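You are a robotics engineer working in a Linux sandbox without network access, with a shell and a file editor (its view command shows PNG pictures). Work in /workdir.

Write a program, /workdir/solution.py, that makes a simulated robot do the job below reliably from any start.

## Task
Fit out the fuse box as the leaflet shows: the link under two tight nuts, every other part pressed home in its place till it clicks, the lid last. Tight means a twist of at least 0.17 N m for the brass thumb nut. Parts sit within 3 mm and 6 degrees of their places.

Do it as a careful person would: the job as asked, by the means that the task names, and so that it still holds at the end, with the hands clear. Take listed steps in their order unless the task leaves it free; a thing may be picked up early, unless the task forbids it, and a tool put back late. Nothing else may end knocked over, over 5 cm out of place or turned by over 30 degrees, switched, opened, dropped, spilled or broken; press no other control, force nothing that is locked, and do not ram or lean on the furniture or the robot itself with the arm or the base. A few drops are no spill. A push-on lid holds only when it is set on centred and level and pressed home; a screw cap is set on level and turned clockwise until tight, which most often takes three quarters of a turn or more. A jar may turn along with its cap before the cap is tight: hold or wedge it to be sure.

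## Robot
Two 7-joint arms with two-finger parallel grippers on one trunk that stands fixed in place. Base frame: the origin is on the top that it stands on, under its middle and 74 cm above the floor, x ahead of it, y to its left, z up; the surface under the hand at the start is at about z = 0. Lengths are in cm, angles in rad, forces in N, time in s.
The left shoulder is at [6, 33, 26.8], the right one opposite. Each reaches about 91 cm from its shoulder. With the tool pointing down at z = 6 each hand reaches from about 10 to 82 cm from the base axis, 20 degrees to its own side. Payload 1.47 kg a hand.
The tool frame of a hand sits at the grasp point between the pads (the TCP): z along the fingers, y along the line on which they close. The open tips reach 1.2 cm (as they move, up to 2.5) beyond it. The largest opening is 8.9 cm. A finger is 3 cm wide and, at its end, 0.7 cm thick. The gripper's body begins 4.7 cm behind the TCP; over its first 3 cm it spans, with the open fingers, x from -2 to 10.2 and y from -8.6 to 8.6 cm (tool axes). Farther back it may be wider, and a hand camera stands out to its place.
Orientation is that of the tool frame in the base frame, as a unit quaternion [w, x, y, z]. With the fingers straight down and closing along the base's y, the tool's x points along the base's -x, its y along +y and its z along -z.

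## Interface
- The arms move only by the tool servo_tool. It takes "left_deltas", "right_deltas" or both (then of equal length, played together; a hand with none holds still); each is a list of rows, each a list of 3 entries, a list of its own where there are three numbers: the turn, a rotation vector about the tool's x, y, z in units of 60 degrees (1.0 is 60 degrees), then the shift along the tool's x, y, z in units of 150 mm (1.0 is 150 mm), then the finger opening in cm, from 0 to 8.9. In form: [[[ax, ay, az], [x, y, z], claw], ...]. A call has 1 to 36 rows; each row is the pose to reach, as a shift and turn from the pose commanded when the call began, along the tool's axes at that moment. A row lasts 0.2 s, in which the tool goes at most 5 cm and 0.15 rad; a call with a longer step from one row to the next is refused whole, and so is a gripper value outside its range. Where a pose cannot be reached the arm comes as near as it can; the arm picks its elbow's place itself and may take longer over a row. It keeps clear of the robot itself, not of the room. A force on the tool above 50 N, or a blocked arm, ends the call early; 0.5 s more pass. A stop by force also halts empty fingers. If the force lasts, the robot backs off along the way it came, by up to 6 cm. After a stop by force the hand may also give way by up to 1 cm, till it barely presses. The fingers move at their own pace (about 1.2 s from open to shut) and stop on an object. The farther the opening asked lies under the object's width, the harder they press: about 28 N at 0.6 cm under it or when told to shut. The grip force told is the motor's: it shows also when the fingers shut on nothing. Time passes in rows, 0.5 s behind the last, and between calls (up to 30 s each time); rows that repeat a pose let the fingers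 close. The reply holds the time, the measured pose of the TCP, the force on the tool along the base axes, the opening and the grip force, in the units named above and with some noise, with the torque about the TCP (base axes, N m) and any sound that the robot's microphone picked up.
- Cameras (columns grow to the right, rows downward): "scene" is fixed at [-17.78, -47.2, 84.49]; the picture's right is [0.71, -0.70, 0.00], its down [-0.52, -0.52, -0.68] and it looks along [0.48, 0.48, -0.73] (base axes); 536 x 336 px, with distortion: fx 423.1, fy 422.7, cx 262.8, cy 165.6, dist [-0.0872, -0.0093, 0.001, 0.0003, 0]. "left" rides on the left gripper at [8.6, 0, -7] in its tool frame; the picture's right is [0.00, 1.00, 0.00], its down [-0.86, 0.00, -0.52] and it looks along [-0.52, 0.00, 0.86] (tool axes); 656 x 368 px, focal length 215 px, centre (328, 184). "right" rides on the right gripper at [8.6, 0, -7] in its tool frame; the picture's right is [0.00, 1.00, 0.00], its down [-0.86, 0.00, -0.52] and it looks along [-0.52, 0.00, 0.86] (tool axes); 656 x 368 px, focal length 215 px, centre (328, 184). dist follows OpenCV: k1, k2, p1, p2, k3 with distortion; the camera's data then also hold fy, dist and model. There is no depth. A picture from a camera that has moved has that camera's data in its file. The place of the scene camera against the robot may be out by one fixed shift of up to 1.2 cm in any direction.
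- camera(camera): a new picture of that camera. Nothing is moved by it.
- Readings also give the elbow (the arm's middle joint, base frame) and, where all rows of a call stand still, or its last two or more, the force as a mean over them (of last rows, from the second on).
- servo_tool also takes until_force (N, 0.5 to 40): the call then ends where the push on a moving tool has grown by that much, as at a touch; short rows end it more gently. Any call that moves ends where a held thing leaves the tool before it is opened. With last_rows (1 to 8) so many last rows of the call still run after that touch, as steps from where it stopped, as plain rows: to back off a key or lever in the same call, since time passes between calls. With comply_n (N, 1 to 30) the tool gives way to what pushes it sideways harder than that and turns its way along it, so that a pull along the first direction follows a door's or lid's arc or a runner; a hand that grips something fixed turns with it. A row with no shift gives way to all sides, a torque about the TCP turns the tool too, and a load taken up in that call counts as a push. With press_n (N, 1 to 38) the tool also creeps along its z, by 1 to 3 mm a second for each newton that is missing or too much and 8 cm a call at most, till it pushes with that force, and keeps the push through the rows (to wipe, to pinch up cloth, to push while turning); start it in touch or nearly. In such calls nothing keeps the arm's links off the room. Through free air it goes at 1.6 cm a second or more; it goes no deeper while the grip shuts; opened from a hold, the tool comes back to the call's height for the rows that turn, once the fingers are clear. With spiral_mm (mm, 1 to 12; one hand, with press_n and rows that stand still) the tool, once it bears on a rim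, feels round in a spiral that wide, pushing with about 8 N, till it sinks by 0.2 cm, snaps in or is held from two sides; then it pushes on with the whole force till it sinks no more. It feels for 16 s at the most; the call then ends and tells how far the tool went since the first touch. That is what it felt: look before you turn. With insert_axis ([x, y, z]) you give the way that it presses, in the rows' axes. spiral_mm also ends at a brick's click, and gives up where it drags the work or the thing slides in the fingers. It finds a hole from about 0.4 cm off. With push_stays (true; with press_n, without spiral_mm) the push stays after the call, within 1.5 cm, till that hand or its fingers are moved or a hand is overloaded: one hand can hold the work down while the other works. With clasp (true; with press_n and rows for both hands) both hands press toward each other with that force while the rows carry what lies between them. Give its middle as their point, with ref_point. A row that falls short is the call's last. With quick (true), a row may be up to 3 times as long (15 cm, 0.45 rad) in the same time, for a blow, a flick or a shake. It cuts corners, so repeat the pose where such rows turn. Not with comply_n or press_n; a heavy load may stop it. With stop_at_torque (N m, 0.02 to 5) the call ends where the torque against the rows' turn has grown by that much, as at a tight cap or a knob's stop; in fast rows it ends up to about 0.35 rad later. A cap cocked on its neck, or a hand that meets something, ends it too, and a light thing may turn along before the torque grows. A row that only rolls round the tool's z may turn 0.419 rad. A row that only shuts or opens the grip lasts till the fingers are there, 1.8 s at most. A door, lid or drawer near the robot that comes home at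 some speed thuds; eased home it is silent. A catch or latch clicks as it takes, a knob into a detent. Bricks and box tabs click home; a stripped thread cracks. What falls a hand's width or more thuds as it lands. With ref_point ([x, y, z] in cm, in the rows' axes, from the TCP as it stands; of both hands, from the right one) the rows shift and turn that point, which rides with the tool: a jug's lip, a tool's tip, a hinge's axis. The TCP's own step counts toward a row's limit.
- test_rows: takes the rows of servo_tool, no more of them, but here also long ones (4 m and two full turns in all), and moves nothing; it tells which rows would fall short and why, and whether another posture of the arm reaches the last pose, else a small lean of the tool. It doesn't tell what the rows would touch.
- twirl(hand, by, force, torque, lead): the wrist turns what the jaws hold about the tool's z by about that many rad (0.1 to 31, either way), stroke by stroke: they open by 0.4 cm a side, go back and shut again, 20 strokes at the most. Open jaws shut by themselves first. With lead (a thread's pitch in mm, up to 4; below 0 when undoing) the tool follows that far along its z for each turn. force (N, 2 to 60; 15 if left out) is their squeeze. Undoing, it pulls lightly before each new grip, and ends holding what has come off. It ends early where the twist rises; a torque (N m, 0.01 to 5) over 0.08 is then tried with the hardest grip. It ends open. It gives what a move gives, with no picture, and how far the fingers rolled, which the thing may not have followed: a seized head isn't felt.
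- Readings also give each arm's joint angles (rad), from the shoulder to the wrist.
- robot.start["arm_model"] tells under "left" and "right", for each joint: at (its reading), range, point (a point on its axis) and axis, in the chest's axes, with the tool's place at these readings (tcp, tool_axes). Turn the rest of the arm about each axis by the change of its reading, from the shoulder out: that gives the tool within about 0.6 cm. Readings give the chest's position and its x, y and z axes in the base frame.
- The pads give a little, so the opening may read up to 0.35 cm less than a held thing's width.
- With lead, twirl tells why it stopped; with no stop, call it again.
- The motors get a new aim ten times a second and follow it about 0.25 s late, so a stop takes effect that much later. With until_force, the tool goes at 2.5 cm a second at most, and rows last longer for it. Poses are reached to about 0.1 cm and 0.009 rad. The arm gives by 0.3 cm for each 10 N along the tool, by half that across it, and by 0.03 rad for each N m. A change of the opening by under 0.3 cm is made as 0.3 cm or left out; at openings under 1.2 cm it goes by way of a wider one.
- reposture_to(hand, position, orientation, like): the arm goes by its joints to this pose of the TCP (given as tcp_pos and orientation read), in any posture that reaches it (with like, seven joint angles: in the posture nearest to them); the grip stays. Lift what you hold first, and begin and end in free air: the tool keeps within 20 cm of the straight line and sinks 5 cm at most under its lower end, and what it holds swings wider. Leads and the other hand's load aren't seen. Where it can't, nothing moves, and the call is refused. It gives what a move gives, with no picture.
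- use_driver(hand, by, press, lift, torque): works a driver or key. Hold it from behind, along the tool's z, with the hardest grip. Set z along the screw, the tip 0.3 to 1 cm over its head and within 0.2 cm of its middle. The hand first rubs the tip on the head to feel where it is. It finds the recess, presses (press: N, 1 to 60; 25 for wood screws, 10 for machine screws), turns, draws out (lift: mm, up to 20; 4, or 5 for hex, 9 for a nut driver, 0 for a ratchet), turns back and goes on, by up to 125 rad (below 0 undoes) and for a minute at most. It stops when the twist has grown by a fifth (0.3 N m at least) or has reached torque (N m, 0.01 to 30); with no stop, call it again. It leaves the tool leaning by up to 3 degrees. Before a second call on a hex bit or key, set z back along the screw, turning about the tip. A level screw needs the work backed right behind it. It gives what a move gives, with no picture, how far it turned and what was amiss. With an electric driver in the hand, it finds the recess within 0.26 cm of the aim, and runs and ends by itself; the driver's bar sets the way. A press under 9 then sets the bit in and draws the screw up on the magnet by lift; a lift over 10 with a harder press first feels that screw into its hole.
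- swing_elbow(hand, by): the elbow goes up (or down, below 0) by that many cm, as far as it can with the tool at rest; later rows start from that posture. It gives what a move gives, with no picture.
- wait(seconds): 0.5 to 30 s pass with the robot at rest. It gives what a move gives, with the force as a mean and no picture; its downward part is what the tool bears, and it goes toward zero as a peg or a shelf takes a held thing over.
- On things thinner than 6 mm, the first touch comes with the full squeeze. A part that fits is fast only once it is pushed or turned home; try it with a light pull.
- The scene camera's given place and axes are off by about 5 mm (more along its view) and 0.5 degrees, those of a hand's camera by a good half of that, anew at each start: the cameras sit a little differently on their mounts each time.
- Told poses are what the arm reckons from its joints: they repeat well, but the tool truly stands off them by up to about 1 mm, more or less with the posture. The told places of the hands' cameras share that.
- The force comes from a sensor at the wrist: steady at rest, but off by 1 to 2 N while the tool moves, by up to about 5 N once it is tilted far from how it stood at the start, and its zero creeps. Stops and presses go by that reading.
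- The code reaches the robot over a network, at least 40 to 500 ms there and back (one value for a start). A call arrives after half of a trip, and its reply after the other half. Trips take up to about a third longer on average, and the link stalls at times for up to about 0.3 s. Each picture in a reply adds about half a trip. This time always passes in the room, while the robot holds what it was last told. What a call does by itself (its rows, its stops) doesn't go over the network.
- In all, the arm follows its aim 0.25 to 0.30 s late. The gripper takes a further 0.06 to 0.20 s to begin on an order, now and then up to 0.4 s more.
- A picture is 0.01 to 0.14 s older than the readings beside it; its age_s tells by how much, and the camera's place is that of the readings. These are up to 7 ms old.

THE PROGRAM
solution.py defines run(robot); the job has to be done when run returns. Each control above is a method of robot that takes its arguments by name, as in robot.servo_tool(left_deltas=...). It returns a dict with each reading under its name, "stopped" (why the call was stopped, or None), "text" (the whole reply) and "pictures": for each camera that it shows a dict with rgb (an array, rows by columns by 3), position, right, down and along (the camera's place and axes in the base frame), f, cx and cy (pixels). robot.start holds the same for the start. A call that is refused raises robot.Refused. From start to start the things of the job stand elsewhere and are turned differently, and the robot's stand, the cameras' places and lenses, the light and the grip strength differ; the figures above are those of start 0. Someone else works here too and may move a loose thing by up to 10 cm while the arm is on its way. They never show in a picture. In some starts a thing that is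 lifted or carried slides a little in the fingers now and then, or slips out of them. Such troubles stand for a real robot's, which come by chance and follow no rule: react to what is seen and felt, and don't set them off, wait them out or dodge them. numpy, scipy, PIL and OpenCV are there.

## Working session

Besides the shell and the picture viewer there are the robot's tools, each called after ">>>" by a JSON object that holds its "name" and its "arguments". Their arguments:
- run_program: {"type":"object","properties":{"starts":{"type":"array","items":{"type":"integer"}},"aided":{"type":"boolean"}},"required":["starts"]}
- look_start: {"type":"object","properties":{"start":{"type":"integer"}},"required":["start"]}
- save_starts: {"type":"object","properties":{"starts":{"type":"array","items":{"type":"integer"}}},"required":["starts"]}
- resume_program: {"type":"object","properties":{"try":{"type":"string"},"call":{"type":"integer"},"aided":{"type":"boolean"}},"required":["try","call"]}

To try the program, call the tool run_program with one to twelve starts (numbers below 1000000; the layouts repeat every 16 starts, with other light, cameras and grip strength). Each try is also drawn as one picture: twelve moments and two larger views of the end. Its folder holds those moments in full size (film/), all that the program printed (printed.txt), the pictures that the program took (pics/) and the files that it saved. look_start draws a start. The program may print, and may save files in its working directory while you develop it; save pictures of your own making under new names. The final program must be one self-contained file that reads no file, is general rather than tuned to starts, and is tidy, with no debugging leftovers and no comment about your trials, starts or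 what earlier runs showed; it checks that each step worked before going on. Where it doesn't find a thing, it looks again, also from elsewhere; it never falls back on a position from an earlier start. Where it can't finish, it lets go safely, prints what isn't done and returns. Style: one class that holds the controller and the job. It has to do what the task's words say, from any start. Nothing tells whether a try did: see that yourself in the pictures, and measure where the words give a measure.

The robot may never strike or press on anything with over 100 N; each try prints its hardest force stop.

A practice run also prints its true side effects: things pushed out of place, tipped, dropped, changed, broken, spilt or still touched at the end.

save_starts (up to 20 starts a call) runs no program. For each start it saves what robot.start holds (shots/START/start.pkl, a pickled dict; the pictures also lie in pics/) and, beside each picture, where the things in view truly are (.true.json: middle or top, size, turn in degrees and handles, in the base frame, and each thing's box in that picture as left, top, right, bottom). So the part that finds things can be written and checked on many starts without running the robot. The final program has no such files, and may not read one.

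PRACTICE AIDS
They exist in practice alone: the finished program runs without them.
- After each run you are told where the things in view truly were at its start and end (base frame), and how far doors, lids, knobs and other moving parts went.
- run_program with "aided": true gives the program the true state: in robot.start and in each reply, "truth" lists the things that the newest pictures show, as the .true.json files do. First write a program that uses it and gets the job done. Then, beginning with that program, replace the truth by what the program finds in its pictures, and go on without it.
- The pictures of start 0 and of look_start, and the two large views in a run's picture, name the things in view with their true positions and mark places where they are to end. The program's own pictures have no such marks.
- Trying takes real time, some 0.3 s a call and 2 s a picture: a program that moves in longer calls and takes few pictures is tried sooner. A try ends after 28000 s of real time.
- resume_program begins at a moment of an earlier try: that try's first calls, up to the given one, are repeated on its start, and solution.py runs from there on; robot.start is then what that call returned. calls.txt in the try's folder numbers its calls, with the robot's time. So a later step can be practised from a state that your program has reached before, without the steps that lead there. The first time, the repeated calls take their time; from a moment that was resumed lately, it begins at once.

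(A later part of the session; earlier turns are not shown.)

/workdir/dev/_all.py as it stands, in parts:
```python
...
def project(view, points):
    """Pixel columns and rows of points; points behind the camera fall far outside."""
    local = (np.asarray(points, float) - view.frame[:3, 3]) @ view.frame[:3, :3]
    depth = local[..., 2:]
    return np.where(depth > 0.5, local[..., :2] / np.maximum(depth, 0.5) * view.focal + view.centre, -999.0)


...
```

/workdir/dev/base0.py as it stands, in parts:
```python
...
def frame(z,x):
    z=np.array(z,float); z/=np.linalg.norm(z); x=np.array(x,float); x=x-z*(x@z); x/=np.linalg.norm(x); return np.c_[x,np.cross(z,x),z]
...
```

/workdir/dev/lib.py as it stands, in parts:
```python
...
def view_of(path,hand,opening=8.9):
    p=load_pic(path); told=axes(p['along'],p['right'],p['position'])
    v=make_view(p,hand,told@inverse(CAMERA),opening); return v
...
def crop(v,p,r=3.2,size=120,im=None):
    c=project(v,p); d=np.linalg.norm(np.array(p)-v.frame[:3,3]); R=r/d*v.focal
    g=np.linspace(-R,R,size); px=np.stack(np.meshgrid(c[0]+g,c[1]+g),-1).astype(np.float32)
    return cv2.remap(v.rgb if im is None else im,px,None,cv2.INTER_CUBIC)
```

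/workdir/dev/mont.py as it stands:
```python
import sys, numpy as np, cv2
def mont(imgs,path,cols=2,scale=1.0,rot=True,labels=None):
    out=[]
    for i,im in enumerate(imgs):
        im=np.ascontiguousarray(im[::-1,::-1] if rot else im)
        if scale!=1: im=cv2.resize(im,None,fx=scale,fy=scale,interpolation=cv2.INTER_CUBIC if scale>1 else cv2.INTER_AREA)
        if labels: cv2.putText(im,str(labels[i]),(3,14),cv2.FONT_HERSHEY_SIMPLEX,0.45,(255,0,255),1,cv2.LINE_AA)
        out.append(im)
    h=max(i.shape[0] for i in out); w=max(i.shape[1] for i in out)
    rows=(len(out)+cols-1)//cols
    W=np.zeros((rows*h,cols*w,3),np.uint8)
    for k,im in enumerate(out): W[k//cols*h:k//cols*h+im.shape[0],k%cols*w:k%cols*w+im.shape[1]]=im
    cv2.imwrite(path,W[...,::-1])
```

```bash
cd /workdir && cat src/d_fit.py
```

```text
# ------------------------------------------------------------------ fitting models to pictures

LEVELS = 48
EDGE_WAYS = 6
EDGE_WEIGHT = 5.0
DOUBT = 0.05
# Merits of a fit: above CLEAR a thing is surely there; pale things on pale ground may get no more than FAINT.
CLEAR = 0.12
FAINT = 0.06


def first(row):
    return row[0]


def colour_table():
    """For each material, how likely it is at each colour bin."""
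    level = ((np.arange(LEVELS, dtype=np.float32) + 0.5) / LEVELS) ** 2 * 2.2
    tones = np.stack(np.meshgrid(level, level, level, indexing="ij"), -1).reshape(-1, 1, 3)
    hue, saturation, value = cv2.cvtColor(tones, cv2.COLOR_RGB2HSV).reshape(-1, 3).T
    density = {}
    for name, (h, dh, s, ds, v, dv) in COLOURS.items():
        hue_spread = np.minimum(np.hypot(dh, 1.2 / (saturation * np.sqrt(value) + 1e-3)), 110)
        misses = ((((hue - h + 180) % 360 - 180) / hue_spread) ** 2 + ((saturation - s) / ds) ** 2
                  + (np.log(value / v) / dv) ** 2)
        density[name] = (1 + misses / 8) ** -5.5 / (hue_spread * ds * dv)
    total = sum(density.values()) + 0.004
    density["any"] = np.max(list(density.values()), axis=0) + 0.002
    return {name: (row / total).astype(np.float32) for name, row in density.items()}


LIKELIHOOD = colour_table()


def likely(view, material):
    """For each pixel, how likely it shows that material."""
    if "bins" not in view.maps:
        smooth = cv2.GaussianBlur(tone(view), (0, 0), 0.6)
        steps = np.minimum(np.sqrt(smooth / 2.2) * LEVELS, LEVELS - 1).astype(np.int32)
        view.maps["bins"] = steps @ np.array([LEVELS ** 2, LEVELS, 1], np.int32)
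        view.maps["glare"] = view.rgb.max(2) > 243
    result = LIKELIHOOD[material][view.maps["bins"]]
    return np.maximum(result, np.float32(0.3) * view.maps["glare"]) if material in ("gold", "copper") else result


def edge_maps(view):
    """How much of a sharp edge each pixel shows, for each direction across the edge."""
    if "edges" not in view.maps:
        image = cv2.GaussianBlur(np.sqrt(tone(view) + 0.02), (0, 0), 0.7)
        across, down = (cv2.Sobel(image, cv2.CV_32F, dx, 1 - dx, scale=1 / 8) for dx in (1, 0))
        maps = []
        for angle in np.arange(EDGE_WAYS) * np.pi / EDGE_WAYS:
            slope = np.sqrt(((across * float(np.cos(angle)) + down * float(np.sin(angle))) ** 2).mean(2))
            strength = np.log1p(slope / 0.012)
            maps.append((strength - cv2.GaussianBlur(strength, (0, 0), 3.0)) * view.open)
        view.maps["edges"] = np.clip(np.round(np.array(maps) * 50), -127, 127).astype(np.int8)
    return view.maps["edges"] * np.float32(0.008)


def explained(view, known):
    """For each pixel, how likely it shows the table or the known solids."""
    total, covered = np.zeros_like(view.open), np.zeros_like(view.open)
    for material in {solid.material for solid in known}:
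        mask = np.zeros_like(view.open)
        paint(mask, view, [solid for solid in known if solid.material == material], 1.0, grow=2)
        total += mask * (likely(view, material) if material else 1.0)
        covered = np.maximum(covered, mask)
    return np.minimum(total + (1 - cv2.erode(covered, np.ones((9, 9)))) * likely(view, "table"), 1)


def support(view, material, ground):
    """For each pixel, the log odds of the material against what is known to be there."""
    return np.log((likely(view, material) + DOUBT) / (ground + DOUBT)) * view.open


class Fitter:
    """Scores poses of one shape by the colours and edges that some views show around a spot."""

    def __init__(self, model, views, known, spot, grounds=None):
        self.model, self.views = model, views
        self.names = names = sorted({name for name in model.materials if name})
        self.layers = np.array([names.index(name) + EDGE_WAYS if name else -1 for name in model.materials])
        grounds = grounds or [explained(view, known) for view in views]
        self.stacks = [np.vstack([*edge_maps(view), *(support(view, name, ground) for name in names)])
                       for view, ground in zip(views, grounds)]
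        reach = np.linalg.norm(model.size) / 2 + 1.5
        sight_lines = [np.linspace(spot, view.frame[:3, 3], 16) for view in views]
        self.screens = [[solid for solid in known if clearance(ray, [solid]).min() < reach] for ray in sight_lines]
        self.rng = np.random.default_rng(0)

    def samples(self, frame):
        """For each view, the model's points that it sees, with their layers and weights."""
        model, result = self.model, []
        faces, edges = model.faces, model.edges
        for view, screens in zip(self.views, self.screens):
            eye = place(inverse(frame), view.frame[:3, 3])
            face_weights = faces[:, 6] * (unit(eye - faces[:, :3]) * faces[:, 3:6]).sum(1) * (self.layers >= 0)
            rays = unit(eye - edges[:, :3])
            facing = ((rays * edges[:, 6:9]).sum(1) > 0) * 1 + ((rays * edges[:, 9:12]).sum(1) > 0)
            across = np.cross(rays, edges[:, 3:6]) @ frame[:3, :3].T @ view.frame[:3, :3]
            edge_weights = (EDGE_WEIGHT * edges[:, 12] * np.linalg.norm(across, axis=1)
                            * ((facing == 1) + 0.6 * (facing == 2) * edges[:, 13]))
            ways = np.round(np.arctan2(across[:, 1], across[:, 0]) / np.pi * EDGE_WAYS).astype(int) % EDGE_WAYS
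            weights = np.r_[face_weights, edge_weights]
            keep = weights > 1e-3
            points = np.vstack([faces[:, :3], edges[:, :3]])[keep]
            layers, weights = np.r_[self.layers, ways][keep], weights[keep]
            world = place(frame, points)
            keep = ~hidden(points, eye, model.solids) & ~hidden(world, view.frame[:3, 3], screens)
            result.append((world[keep], layers[keep], weights[keep] * min(1.2, 17 / np.linalg.norm(eye))))
        return result

    def scores(self, samples, motions):
        """The score of the samples after each of a stack of rigid motions; those under the table count against it."""
        total = np.zeros(len(motions))
        for view, stack, (points, layers, weights) in zip(self.views, self.stacks, samples):
            if len(points):
                height = len(view.open)
                frames = (inverse(view.frame) @ motions).astype(np.float32)
                local = frames[:, :3, :3] @ points.T.astype(np.float32) + frames[:, :3, 3:]
                scale = np.float32(view.focal) / np.maximum(local[:, 2], 0.5)
                columns, rows = (local[:, i] * scale + np.float32(view.centre[i]) for i in (0, 1))
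                columns[(rows < 0) | (rows > height - 1)] = -9
                rows += (layers * height).astype(np.float32)
                sunk = np.maximum(-0.1 - motions[:, 2, :3] @ points.T - motions[:, 2, 3:], 0)
                total += (cv2.remap(stack, columns, rows, cv2.INTER_LINEAR) - 4 * sunk) @ weights
        return total

    def score(self, frame):
        return self.scores(self.samples(frame), np.eye(4)[None])[0]

    def merits(self, frame):
        """How well the views bear out a pose: the mean strength of its edges, and its share of right colours."""
        edges, length, agreed, area = 0.0, 0.0, 0.0, 0.0
        for view, stack, (points, layers, weights) in zip(self.views, self.stacks, self.samples(frame)):
            if len(points):
                pixels = project(view, points)[None]
                weights = weights * lookup(view.open, pixels)[0]
                on_edge = layers < EDGE_WAYS
                edges += (weights * on_edge) @ lookup(stack, pixels + np.outer(layers, (0, len(view.open))))[0]
                length += weights @ on_edge
                area += weights @ ~on_edge
                for i, name in enumerate(self.names):
                    fits = np.minimum(3 * likely(view, name) / likely(view, "any"), 1)
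                    agreed += (weights * (layers == EDGE_WAYS + i)) @ lookup(fits, pixels)[0]
        return edges / max(length, 30), agreed / max(area, 2)

    def motions(self, frame, changes):
        """Shifts and turns about the model's middle, as a stack of poses."""
        middle = place(frame, self.model.middle)
        result = np.tile(np.eye(4), (len(changes), 1, 1))
        result[:, :3, :3] = Rotation.from_rotvec(changes[:, 3:]).as_matrix()
        result[:, :3, 3] = middle - result[:, :3, :3] @ middle + changes[:, :3]
        return result

    def scan(self, frame, shifts):
        """The best of some shifts of a pose, with its score."""
        motions = self.motions(frame, np.column_stack([shifts, np.zeros_like(shifts)]))
        samples = self.samples(frame)
        scores = np.concatenate([self.scores(samples, motions[i:i + 200]) for i in range(0, len(motions), 200)])
        return scores.max(), motions[scores.argmax()] @ frame

    def refine(self, frame, freedom, rounds=2):
        """Climb to the best pose nearby; the rows of freedom are the steps (shift and turn) to explore."""
        freedom = np.array(freedom, float)
        for _ in range(rounds):
            samples = self.samples(frame)
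            mean, spread = np.zeros(len(freedom)), np.eye(len(freedom))
            for _ in range(6):
                tries = self.rng.multivariate_normal(mean, spread, 16 * len(freedom), method="cholesky")
                scores = self.scores(samples, self.motions(frame, tries @ freedom))
                best = tries[np.argsort(-scores)[:len(tries) // 6]]
                spread = 0.7 * (best - mean).T @ (best - mean) / len(best) + 0.2 * spread
                mean = best.mean(0)
            frame = self.motions(frame, (mean @ freedom)[None])[0] @ frame
            freedom = freedom * 0.45
        return self.score(frame), frame

    def sweep(self, frame, reach, yaws, step=0.5):
        """The best pose of a thing that stands on the table, within reach (along x and y) of a guess."""
        shifts = level_grid(np.eye(4), *reach, step).reshape(-1, 3)
        turns = self.motions(frame, np.outer(np.radians(yaws), np.eye(6)[5]))
        found = sorted((self.scan(motion @ frame, shifts) for motion in turns), key=first, reverse=True)
        freedom = np.diag([step, step, 0, 0, 0, 2 * step / self.model.size.max()])[[0, 1, 5]]
        return max((self.refine(frame, freedom, 3) for _, frame in found[:3]), key=first)

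    def search(self, spot, reach=0.9, keep=5):
        """The best pose about a spot among all the ways in which the thing may rest."""
        steps = np.arange(-reach, reach + 0.01, 0.3)
        shifts = np.array(list(itertools.product(steps, steps, (-0.5, 0, 0.5, 1.0))))
        found = [self.scan(shift(*spot) @ rest @ shift(*-self.model.middle), shifts) for rest in rests(self.model)]
        found = [self.refine(frame, FREE, 2) for _, frame in sorted(found, key=first, reverse=True)[:keep]]
        return max((self.refine(frame, FREE, 3) for _, frame in sorted(found, key=first, reverse=True)[:2]), key=first)


def rests(model):
    """Turns of a thing that lies, stands, or stands on its head."""
    lying = [turn(Z, yaw) @ turn(Y, 90) @ turn(Z, 90 + roll) for roll in model.rolls for yaw in range(0, 360, 20)]
    return lying + [turn(Z, yaw) @ way for way in (DOWN, np.eye(4)) for yaw in range(0, 180, 20)]


FREE = np.diag([0.25, 0.25, 0.25, 0.14, 0.14, 0.14])
ON_TABLE = FREE[[0, 1, 5]]
NUT_OVER = shift(z=1.12) @ turn(X, 180)


class Thing:
    """A part at a pose, with how well the pictures bore that out."""

    def __init__(self, kind, frame, merit=1.0):
        self.kind, self.shape, self.pose, self.merit = kind, SHAPES[kind], frame, merit
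        self.reviewed = False

    @property
    def middle(self):
        return place(self.pose, self.shape.middle)


class Held(Thing):
    """A part in a hand, posed in the tool's frame; use tells what the grip is good for: set, pass or move."""

    def __init__(self, kind, frame, width, use):
        super().__init__(kind, frame)
        self.width, self.use, self.setbacks = width, use, 0


class Rack:
    """A rack at a pose; it stands loose on the table."""

    def __init__(self, model, frame):
        self.shape, self.pose = model, frame

    def distance(self, spot):
        """How far a spot lies beside the rack (below 0 over it)."""
        return clearance(place(inverse(self.pose), spot)[None] * (1, 1, 0), [self.shape.hull])[0]

    def follow(self, views, known):
        """Take over the pose that close views show, if they clearly show that the rack has been nudged."""
        fitter = Fitter(self.shape, views, known, self.pose[:3, 3])
        score, frame = fitter.refine(self.pose, ON_TABLE * (1.2, 1.2, 0, 0, 0, 0.15), 3)
        if score > 1.2 * max(0.0, fitter.score(self.pose)) + 60:
            self.pose = frame


def sees(view, spot, solids):
    in_picture = lookup(view.open, project(view, spot)[None, None])[0, 0] > 0.5
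    return in_picture and not hidden(spot[None], view.frame[:3, 3], solids)[0]


def nearest_views(views, spot, solids, count):
    """Indices of the views that show a spot best."""
    def cost(i):
        local = place(inverse(views[i].frame), spot)
        return np.linalg.norm(local) * (1 + np.abs(local[:2]).max() / max(local[2], 1) / 3)

    return sorted((i for i, view in enumerate(views) if sees(view, spot, solids)), key=cost)[:count]


def surface(grid, solids):
    """The grid, raised onto the low things that stand on the table."""
    flat = grid.reshape(-1, 3).copy()
    for solid in solids:
        top = solid.corners[:, 2].max()
        if top < 6.55:
            inside = clearance(flat * (1, 1, 0) + (0, 0, top - 0.02), [solid]) < 0
            flat[inside, 2] = np.maximum(flat[inside, 2], top)
    return flat.reshape(grid.shape)


def peaks(image, count):
    """Indices of the strongest blobs of about a part's size."""
    image = cv2.GaussianBlur(image, (0, 0), 2.0) - cv2.GaussianBlur(image, (0, 0), 8.0)
    rows, columns = np.nonzero((image >= cv2.dilate(image, np.ones((9, 9)))) & (image > 0.03))
    return [(rows[i], columns[i]) for i in np.argsort(-image[rows, columns])[:count]]


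def levelled(model, frame, floor=0.0):
    """The nearest pose in which a thing rests flat on a level floor."""
    up = frame[2, :3]
    if model.round and abs(up[2]) < 0.7:
        face, depth = unit(up * (1, 1, 0)), model.size[0] / 2
    else:
        axis = np.abs(up).argmax()
        face, depth = np.eye(3)[axis] * np.sign(up[axis]), model.size[axis] / 2
    normal, middle = frame[:3, :3] @ face, place(frame, model.middle)
    righting = turn(unit(np.cross(normal, Z)), np.degrees(np.arccos(min(normal[2], 1))))
    return shift(middle[0], middle[1], floor + depth) @ righting @ pose(frame[:3, :3]) @ shift(*-model.middle)


def settle(fitter, frame, known):
    """The pose made level if the thing seems to rest flat on the table or a known solid, else as it is."""
    model = fitter.model
    level = levelled(model, frame, surface(place(frame, model.middle) * (1, 1, 0), known)[2])
    distance, angle = gap(level @ shift(*model.middle), frame @ shift(*model.middle))
    if distance > 0.3 or angle > 11:
        return frame
    freedom = [*ON_TABLE, *([np.r_[0, 0, 0, level[:3, 2] * 0.2]] if model.round else [])]
    score, level = fitter.refine(level, np.array(freedom) * 0.5)
    return level if score > 0.88 * fitter.score(frame) else frame


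def examine_lid(views, known, spot, grounds, guesses):
    """The lid as the views show it about a spot: standing on the table, or else wherever its handle is."""
    fitter, handle = (Fitter(model, views, known, spot, grounds) for model in (SHAPES["lid"], HANDLE))
    _, frame = fitter.sweep(shift(spot[0], spot[1], fitter.model.size[2]) @ DOWN, (2, 2), range(0, 180, 6))
    standing = Thing("lid", frame, np.prod(fitter.merits(frame)))
    if standing.merit > 0.15:
        return standing
    layers = [level_grid(shift(z=height), 2.7, 2.7, 0.27).reshape(-1, 3) for height in np.arange(-4.4, 3, 0.55)]
    found = [handle.scan(shift(*spot[:2], 11) @ turn(Z, yaw) @ DOWN, np.vstack(layers)) for yaw in range(0, 180, 6)]
    guesses = [*guesses, *(frame for _, frame in sorted(found, key=first)[-4:])]
    _, frame = max((handle.refine(frame, FREE * scale, 3) for frame in guesses for scale in (0.4, 1.2)), key=first)
    merit, lever = handle.merits(frame)[0], place(frame, fitter.model.middle) - place(frame, HANDLE.middle)
    pivots = np.array([np.r_[np.cross(way, lever), way] for way in np.eye(3) * 0.04])
    _, frame = max((fitter.refine(frame, pivots * scale, 4) for scale in (0.5, 1, 2)), key=first)
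    perched = Thing("lid", frame, min(merit, 1.5 * fitter.merits(frame)[0]) * (frame[2, 2] < -0.7))
    return max(standing, perched, key=lambda thing: thing.merit)


def examine(kind, views, known, spot, grounds=None, reach=0.9, guesses=()):
    """The thing of that kind as the views show it about a spot."""
    if kind == "lid":
        return examine_lid(views, known, spot, grounds, guesses)
    fitter = Fitter(SHAPES[kind], views, known, spot, grounds)
    found = [fitter.search(spot, reach)]
    found += [fitter.refine(guess, FREE * scale, 3) for guess in guesses for scale in (0.3, 0.7)]
    frame = max(found, key=first)[1]
    if kind == "nut" and frame[2, 2] > 0.7:
        frame = fitter.refine(frame @ NUT_OVER, FREE * 0.3)[1]
    frame = settle(fitter, frame, known)
    return Thing(kind, frame, np.prod(fitter.merits(frame)))


def shows_collar(views, frame):
    """Whether a standing nut is upside down: its plain top is evenly shaded, the side with the collar isn't."""
    ring = level_grid(np.eye(4), 0.95, 0.95, 0.06).reshape(-1, 3)
    ring = ring[np.abs(np.linalg.norm(ring, axis=1) - 0.725) < 0.205]
    plane, ripples = ring + Z, []
    for view in views:
        shade = np.log(cv2.GaussianBlur(tone(view).sum(2), (0, 0), 0.6) + 0.05)
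        shade = lookup(shade, project(view, place(frame, ring))[None])[0]
        ripples.append(np.std(shade - plane @ np.linalg.lstsq(plane, shade, rcond=None)[0]))
    return min(ripples) > 0.034


def examine_rack(kind, rack, views, known):
    """The things of that kind that may stand in a rack's slots, by what the views show."""
    model, result = SHAPES[kind], []
    for x, y in rack.shape.places:
        frame = rack.pose @ shift(x, y, 1.05 - model.size[2])
        spot = place(frame, model.middle)
        chosen = [views[i] for i in nearest_views(views, spot, known, 4)]
        if len(chosen) > 1:
            fitter = Fitter(model, chosen, known, spot)
            _, frame = fitter.refine(frame, np.diag([0.2, 0.15, 0.1, 0, 0, 0.04])[[0, 1, 2, 5]])
            result.append(Thing(kind, frame, (1.5 if kind in PALE else 1.0) * np.prod(fitter.merits(frame))))
    return result


def solids_of(things):
    return [solid for thing in things for solid in moved(thing.shape.solids, thing.pose)]


def stray_edges(view, known):
    """For each pixel, the strength of an edge that belongs to none of the known solids."""
    bare = np.ones_like(view.open)
    paint(bare, view, known, 0.0, grow=3)
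    return 4 * np.maximum(np.max(edge_maps(view), axis=0) - 0.1, 0) * bare


def detect(views, known, racks, wanted, grid, placed, mistakes):
    """The things of the wanted kinds that the views show over a grid, besides those placed or seen by mistake."""
    found, wanted = [], list(wanted)
    ground_grid = surface(grid, known) + 0.9 * Z
    for attempt in range(4):
        solids = known + solids_of(found)
        grounds = [explained(view, solids) for view in views]
        candidates = []
        for kind in sorted(set(wanted) - set(() if attempt else PALE)):
            spots = grid + (6, 10, 8, 12)[attempt] * Z if kind == "lid" else ground_grid
            clues = [(sum(np.maximum(support(view, mark, ground), 0) for mark in SHAPES[kind].marks)
                      for view, ground in zip(views, grounds))]
            clues += [(stray_edges(view, solids) for view in views)] if kind in PALE else []
            tries = wanted.count(kind) + attempt + 1
            for index in (index for images in clues for index in peaks(mosaic(views, spots, images), tries)):
                chosen = nearest_views(views, spots[index], known, 4)
                if len(chosen) > 1:
                    candidates.append(examine(kind, [views[i] for i in chosen], solids, spots[index],
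                                              [grounds[i] for i in chosen], 1.5 if kind in PALE else 0.9))
            for rack in racks if attempt == 1 else ():
                candidates += examine_rack(kind, rack, views, solids) if kind.endswith(rack.shape.kinds) else []
        count = len(found)
        for thing in sorted(candidates, key=lambda thing: -thing.merit):
            taken = (found + [other for other in placed if other.kind == thing.kind or thing.kind in PALE]
                     + [other for other in mistakes if other.kind == thing.kind])
            if thing.kind in wanted and thing.merit > 0.1 and all(
                    np.linalg.norm(thing.middle - other.middle) > 1.6 for other in taken):
                found.append(thing)
                wanted.remove(thing.kind)
        if not wanted or attempt and len(found) == count:
            break
    return found


def locate_fixture(model, guess, views, known, reach):
    """The pose of a rack or the leaflet, which stand near their usual places."""
    points = place(guess, model.edges[:, :3])
    shown = [lookup(view.open, project(view, points)[None])[0]
             @ (1 / np.linalg.norm(points - view.frame[:3, 3], axis=1)) for view in views]
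    fitter = Fitter(model, [views[i] for i in np.argsort(shown)[-5:]], known, place(guess, model.middle))
    return fitter.sweep(guess, reach, range(-15, 16, 3), 0.7)[1]
```

```bash
cd /workdir && cat src/b_models.py && cat dev/lib.py && head -c 1500 runs/053_start145/calls.txt
```

```text
# ------------------------------------------------------------------- the box and its parts

FLOOR = 3.53
FUSE_SOCKETS = [(x, 8.8 - 2.4 * i) for x in (0.3, -4.5) for i in range(6)]
RELAY_SOCKETS = [(4.7, 8.0 - 4.0 * i) for i in range(5)]
STUDS = [(0.42, -7.38), (-4.58, -7.38)]
SLOTS = np.array([(x, y, FLOOR, 1.3) for x, y in FUSE_SOCKETS]
                 + [(x, y + side, FLOOR, 1.1) for x, y in RELAY_SOCKETS for side in (-0.8, 0.8)])
BOX_SOLIDS = [slab(18.0, 24.9, (0, 0.8), "plate"), slab(14.8, 21.1, (0, 2.45), "black"),
              slab(13.8, 20.0, (0, 3.5), "black"), block((-6.3, 6.5), (-4.1, 9.8), (0, 4.1), "black"),
              block((2.9, 6.5), (-9.8, 9.8), (0, 4.1), "black")] + [
    solid for x, y in STUDS for solid in (rod(0.85, (0, 4.6), "black", x, y), rod(0.3, (0, 6.15), "gold", x, y))]
BOX_MARKINGS = ([slab(2 * half + 0.3, 0.7, (3.4, FLOOR), None, x, y) for x, y, _, half in SLOTS]
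                + [slab(1.3, 7.0, (0.7, 0.82), None, x=-8.2)]
                + [rod(0.45, (0.7, 0.9), None, x, y) for x in (-8.1, 8.1) for y in (-11.5, 11.5)])
TABLE = block((-50, 150), (-150, 150), (-5, 0))
WALL = block((39.5, 60), (-150, 150), (0, 150))

# Hue (degrees), saturation and brightness against the lit table, each with its spread.
COLOURS = {
    "table": (240, 110, 0.02, 0.035, 0.85, 0.26),
    "white": (240, 110, 0.03, 0.035, 0.95, 0.32),
    "silver": (240, 110, 0.04, 0.05, 0.98, 0.42),
    "black": (240, 110, 0.08, 0.10, 0.25, 0.38),
    "grey": (218, 12, 0.11, 0.04, 0.50, 0.18),
    "clear": (227, 15, 0.055, 0.025, 0.95, 0.18),
    "cream": (48, 8, 0.12, 0.05, 0.92, 0.26),
    "plate": (24, 8, 0.28, 0.12, 0.39, 0.30),
    "gold": (45, 3, 0.50, 0.13, 0.88, 0.42),
    "copper": (21, 3, 0.45, 0.08, 0.85, 0.32),
    "brown": (20, 4, 0.45, 0.13, 0.48, 0.28),
    "purple": (266, 6, 0.49, 0.10, 0.70, 0.28),
    "red": (2, 3, 0.71, 0.12, 0.68, 0.30),
    "orange": (25, 3, 0.80, 0.11, 0.85, 0.22),
    "yellow": (48, 3, 0.82, 0.10, 0.92, 0.20),
    "green": (139, 6, 0.58, 0.11, 0.58, 0.22),
    "blue": (221, 5, 0.70, 0.11, 0.76, 0.22),
}


def part(solids, marks, grip, depth, rolls=(0,), step=0.4):
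    """A part whose first solid is its body; set in, it is held along the axis grip, that deep from its top."""
    return shape(solids, step, marks=marks, grip=grip, depth=depth, rolls=rolls, round=solids[0].smooth)


def blades(start, material):
    return [slab(0.8, 0.1, (start, start + 1.24), material, x=x) for x in (-0.8, 0.8)]


def pins(start):
    return [slab(0.64, 0.1, (start, start + 1.12), "gold", x, y) for x in (-0.65, 0.65) for y in (-0.8, 0.8)]


SHAPES = {
    **{f"{colour} fuse": part([slab(2.84, 0.86, (0, 2.14), colour)] + blades(2.14, "silver"), (colour,), Y, 0.9)
       for colour in ("red", "orange", "yellow", "green", "blue")},
    **{f"{colour} relay": part([slab(2.75, 2.75, (0, 2.55), colour)] + pins(2.55), (colour, "gold"), X, 1.1, (0, 90))
       for colour in ("brown", "white", "black", "purple")},
    "flasher": part([rod(1.4, (0, 2.45), "silver"), rod(1.42, (2.45, 2.85), "black")] + pins(2.85),
                    ("silver", "gold"), X, 1.2, (0, 45, 90, 135)),
    "puller": part([slab(1.5, 0.8, (0, 2.13), "white"), slab(2.85, 0.9, (2.13, 2.83), "white")] + blades(2.83, "white"),
                   ("white",), Y, 1.3),
    "link": part([slab(2.1, 1.7, (0, 1.38), "red"), slab(4.0, 1.35, (1.38, 1.58), "copper")]
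                 + [rod(0.96, (1.37, 1.59), "copper", x) for x in (-2.5, 2.5)]
                 + [rod(0.35, (1.35, 1.61), None, x) for x in (-2.5, 2.5)], ("copper",), Y, 1.2),
    "nut": part([rod(1.12, (0, 1.12), "gold"), rod(0.66, (1.11, 1.5), "gold"), rod(0.3, (-0.01, 1.51))],
                ("gold",), Y, 0.9, step=0.25),
    "lid": part([slab(1.44, 5.9, (0, 1.7), "grey"), slab(14.25, 20.6, (1.7, 6.6), "clear")],
                ("grey",), X, 1.45, step=0.6),
}
HANDLE = shape([slab(1.44, 5.9, (0, 1.7))], 0.4)
PALE = ("white relay", "flasher", "puller")
STANDING = ("link", "nut", "lid")


class Step:
    """A part's place: its kind, and its pose in the box's frame when its body rests at that height."""

    def __init__(self, kind, x, y, base):
        model = SHAPES[kind]
        length = model.size[2] if kind in STANDING else max(
            solid.corners[:, 2].max() for solid in model.solids if np.ptp(solid.corners[:, 1]) > 0.5)
        self.kind, self.seat = kind, shift(x, y, base + length) @ DOWN


def row(kinds, sockets):
    return [Step(kind, *socket, 3.62) for kind, socket in zip(kinds, sockets) if kind]


# The leaflet's steps in their order; each row of sockets runs from left to right.
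LEAFLET_STEPS = [
    [Step("link", *np.mean(STUDS, axis=0), 4.6)],
    [Step("nut", *stud, 4.9) for stud in STUDS],
    row(("brown relay", "white relay", "flasher", "black relay", "purple relay"), RELAY_SOCKETS),
    row(("red fuse", "yellow fuse", "green fuse", "blue fuse", "orange fuse", "puller"), FUSE_SOCKETS[:6]),
    row(("green fuse", "orange fuse", None, "yellow fuse", "red fuse", "blue fuse"), FUSE_SOCKETS[6:]),
    [Step("lid", 0.0, 0.0, 2.45)],
]


def rack_shape(width, depth, places, sides, length, kinds):
    """A rack with the places at which parts of some kinds may stand in its slots."""
    return shape([slab(width, depth, (0, 1.65), "cream")]
                 + [slab(length, 0.3, (-0.01, 1.0), None, x, y + side) for x, y in places for side in sides],
                 0.7, places=places, kinds=kinds)


# What stands about the box: each shape with its usual pose in the box's frame.
RACKS = [(rack_shape(10.0, 16.8, list(itertools.product((-2.5, 2.5), np.arange(-7, 7.1, 2.8))), (0,), 2.6,
                     ("fuse", "puller")), shift(-4.1, -27.0, 1.65) @ DOWN),
         (rack_shape(4.4, 23.0, [(0, 4.6 * i) for i in range(-2, 3)], (-0.8, 0.8), 2.2, ("relay", "flasher")),
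          shift(8.9, -28.5, 1.65) @ DOWN)]
LEAFLET = (shape([slab(18.0, 42.2, (0, 0.05), "white", x=-9.5),
                  slab(6.9, 9.6, (-0.02, 0.04), "black", -5.0, -13.4)], 1.0),
           shift(18.6, 0, 0) @ turn(Y, -59.5) @ DOWN)
LEAFLET_STAND = block((-32, 0), (-21.4, 21.4), (-0.1, 14))


import sys,glob,json,pickle,time,numpy as np,cv2
sys.path.insert(0,'/workdir/dev')
from mont import mont
np.set_printoptions(precision=3,suppress=True,linewidth=200)
_src=''.join(open(f).read() for f in sorted(glob.glob('/workdir/src/*.py')))
if open('/workdir/dev/_all.py').read()!=_src: open('/workdir/dev/_all.py','w').write(_src)
from _all import *
def load_pic(path):
    p=json.load(open(path[:-4]+'.json')); p['rgb']=np.ascontiguousarray(cv2.imread(path)[...,::-1]); return p
def view_of(path,hand,opening=8.9):
    p=load_pic(path); told=axes(p['along'],p['right'],p['position'])
    v=make_view(p,hand,told@inverse(CAMERA),opening); return v
def fat(d,white=None):
    v=SimpleNamespace(**d); v.maps={}
    v.open=np.ones(v.rgb.shape[:2],np.float32); paint(v.open,v,moved(hand_solids(v.opening)[:-1],v.tool),0.0,grow=9)
    if white is not None: v.white=white[v.hand]
    return v
def wire(im,v,solids,col=(255,0,255),k=1):
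    for s in solids:
        n=len(s.corners)//2
        for a,b in [(i,(i+1)%n) for i in range(n)]+[(n+i,n+(i+1)%n) for i in range(n)]+([] if s.smooth else [(i,n+i) for i in range(n)]):
            p=project(v,np.linspace(s.corners[a],s.corners[b],12)); p=p[p[:,0]>-900]
            if len(p)>1: cv2.polylines(im,[np.round(((p+.5)*k-.5).clip(-3000,3000)*16).astype(np.int32)],False,col,1,cv2.LINE_AA,4)
    return im
def crop(v,p,r=3.2,size=120,im=None):
    c=project(v,p); d=np.linalg.norm(np.array(p)-v.frame[:3,3]); R=r/d*v.focal
    g=np.linspace(-R,R,size); px=np.stack(np.meshgrid(c[0]+g,c[1]+g),-1).astype(np.float32)
    return cv2.remap(v.rgb if im is None else im,px,None,cv2.INTER_CUBIC)
1 7.0 s reposture_to
2 7.1 s camera
3 9.4 s reposture_to
4 9.6 s camera
5 16.7 s reposture_to
6 18.1 s reposture_to
7 18.3 s camera
8 19.7 s reposture_to
9 19.8 s camera
10 22.6 s reposture_to
11 22.8 s camera
12 25.9 s reposture_to
13 26.1 s camera
14 28.9 s reposture_to
15 29.1 s camera
16 31.4 s reposture_to
17 31.6 s camera
18 33.9 s reposture_to
19 36.8 s reposture_to
20 39.8 s reposture_to
21 42.7 s reposture_to
22 42.9 s camera
23 44.2 s reposture_to
24 44.3 s camera
25 47.9 s reposture_to
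26 48.1 s camera
27 51.1 s reposture_to
28 51.2 s camera
29 53.9 s reposture_to
30 54.1 s camera
31 56.3 s reposture_to
32 56.5 s camera
33 64.8 s reposture_to
34 65.0 s camera
35 67.5 s reposture_to
36 67.6 s camera
37 71.8 s reposture_to
38 72.0 s camera
39 73.4 s reposture_to
40 73.6 s camera
41 76.9 s reposture_to
42 79.2 s reposture_to
43 83.1 s reposture_to
44 86.0 s reposture_to
45 86.2 s camera
46 92.0 s reposture_to
47 92.1 s camera
48 99.1 s reposture_to
49 99.3 s camera
50 102.4 s reposture_to
51 102.6 s camera
52 109.6 s reposture_to
53 109.8 s camera
54 141.9 s servo_tool
55 146.4 s reposture_to
56 147.5 s servo_tool
57 147.7 s camera
58 151.3 s servo_tool
59 153.2 s reposture_to
60 154.3 s servo_tool
61 154.5 s camera
62 157.7 s servo_tool
63 159.8 s servo_tool
64 161.7 s servo_tool
65 163.5 s servo_tool
66 165.0 s servo_tool
67 167.4 s reposture_to
68 169.5 s servo_tool
69 170.9 s servo_tool
70 173.3 s reposture_to
71 175.5 s reposture_to
72 176.8 s servo_tool
73 176.9
```

View /workdir/runs/053_start145/film.png

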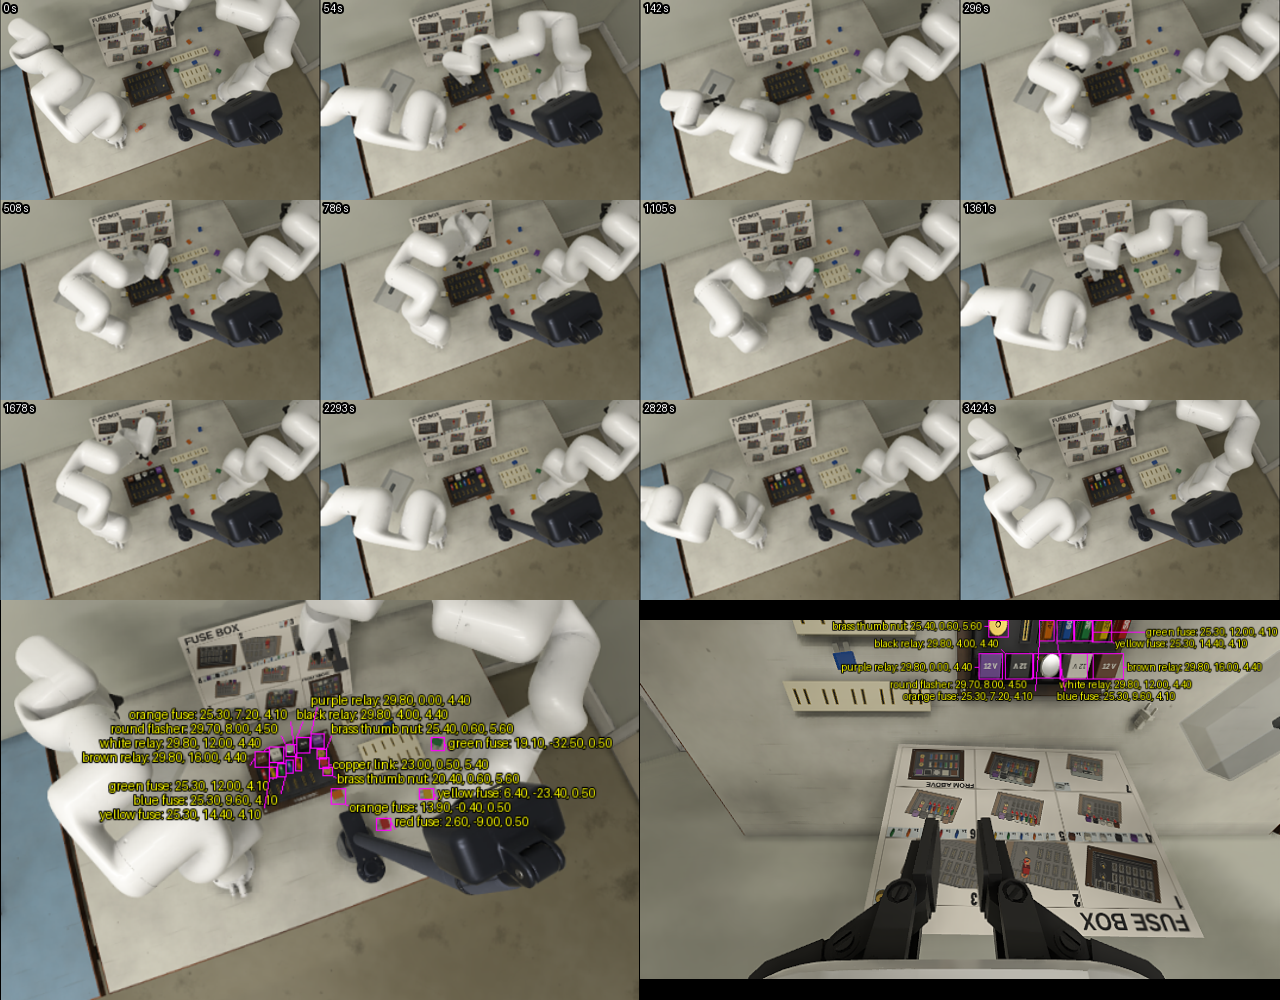

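```bash
cd /workdir && awk '{print $1,$2,$4,$5,$6,$7,$8,$9,$10}' runs/053_start145/calls.txt | awk '{if (prev!="" && $2-prev>12) print "gap", $0; prev=$2}' | head -60; wc -l runs/053_start145/calls.txt; ls runs/053_start145/pics | grep png | tail -200 | tr '\n' ' '
```

```text
gap 54 141.9 servo_tool      
gap 83 207.1 servo_tool      
gap 181 457.1 twirl      
gap 393 994.8 twirl      
gap 531 1356.7 servo_tool      
1560 runs/053_start145/calls.txt
1336_right.png 1339_right.png 1342_right.png 1345_right.png 1347_right.png 1350_right.png 1357_left.png 1362_left.png 1364_left.png 1366_left.png 1368_left.png 1372_left.png 1375_left.png 1377_left.png 1379_left.png 137_left.png 1381_left.png 1383_left.png 1386_left.png 1388_left.png 1390_left.png 1393_right.png 1397_right.png 1400_right.png 1403_right.png 1419_right.png 141_left.png 1422_right.png 1424_right.png 1427_right.png 1430_right.png 1432_right.png 1435_right.png 1440_left.png 1445_left.png 1447_left.png 1449_left.png 1452_left.png 1454_left.png 1456_left.png 1458_left.png 145_left.png 1461_right.png 1463_right.png 1465_right.png 1467_right.png 1469_right.png 1472_right.png 1474_right.png 1477_right.png 1480_right.png 1482_right.png 1485_right.png 1490_left.png 1494_left.png 1496_left.png 1498_left.png 1500_left.png 1503_left.png 1505_left.png 1507_left.png 1510_right.png 1514_right.png 1517_right.png 1520_right.png 1537_right.png 1542_right.png 1545_right.png 1547_right.png 1550_right.png 1553_right.png 1557_left.png 1559_left.png 1561_left.png 1563_left.png 1566_left.png 1569_left.png 1572_left.png 1574_left.png 1577_right.png 1580_right.png 1583_right.png 1586_right.png 1589_right.png 1592_right.png 1594_right.png 1596_right.png 1598_right.png 1600_right.png 1602_right.png 1608_left.png 1610_left.png 1612_left.png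 1614_left.png 1617_left.png 1620_left.png 1623_left.png 1625_left.png 1628_right.png 162_left.png 1631_right.png 1634_right.png 1637_right.png 1640_right.png 1643_right.png 1650_left.png 1653_left.png 165_left.png 184_left.png 189_left.png 288_left.png 293_left.png 297_left.png 314_left.png 317_left.png 319_left.png 321_left.png 323_left.png 326_left.png 330_left.png 342_left.png 344_left.png 346_left.png 350_left.png 355_left.png 371_left.png 373_left.png 382_left.png 384_left.png 386_left.png 390_left.png 392_left.png 395_left.png 400_left.png 416_left.png 420_left.png 424_left.png 512_right.png 515_right.png 525_left.png 526_right.png 541_right.png 542_left.png 557_left.png 561_left.png 575_right.png 576_left.png 598_right.png 602_right.png 623_left.png 626_left.png 637_right.png 638_left.png 662_left.png 666_left.png 678_right.png 679_left.png 694_left.png 695_right.png 711_right.png 715_right.png 725_left.png 726_right.png 740_right.png 741_left.png 756_left.png 761_left.png 769_left.png 771_left.png 775_right.png 779_right.png 783_right.png 799_left.png 801_left.png 813_right.png 814_left.png 825_left.png 826_right.png 840_left.png 843_left.png 859_left.png 863_left.png 874_right.png 875_left.png 886_left.png 887_right.png 900_right.png 903_right.png 921_left.png 923_left.png 934_right.png 935_left.png 946_left.png 947_right.png 960_right.png 962_right.png 973_left.png 974_right.png 990_right.png 991_left.png 
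```

```bash
cd /workdir && cat > /tmp/a.py <<'E'
from lib import *
import re
fs=sorted(glob.glob('runs/053_start145/pics/*.png'),key=lambda f:int(re.findall(r'(\d+)_\w+.png',f)[0]))
fs=[f for f in fs if 'scene' not in f]
ims=[]
for f in fs:
    n=int(re.findall(r'(\d+)_\w+.png',f)[0]); hand='left' if 'left' in f else 'right'
    v=view_of(f,hand)
    p=np.array([33.5,24,1.0])
    c=project(v,p); d=np.linalg.norm(p-v.frame[:3,3])
    if 20<c[0]<636 and 20<c[1]<330 and d<36:
        im=crop(v,p,6,150); cv2.putText(im,f"{n} {d:.0f}",(2,12),0,0.45,(255,0,0),1)
        ims.append(im)
print(len(ims))
ims=ims[:96]
while len(ims)%10: ims.append(ims[0]*0)
cv2.imwrite('v/a.png',np.vstack([np.hstack(ims[i:i+10]) for i in range(0,len(ims),10)])[...,::-1])
E
cat py; ./mk; ./py /tmp/a.py
```

```text
#!/usr/bin/env bash
cd /workdir; PYTHONPATH=$PYTHONPATH:/workdir/dev OMP_NUM_THREADS=1 OPENBLAS_NUM_THREADS=1 exec python3 "$@"
2322 solution.py
108
```

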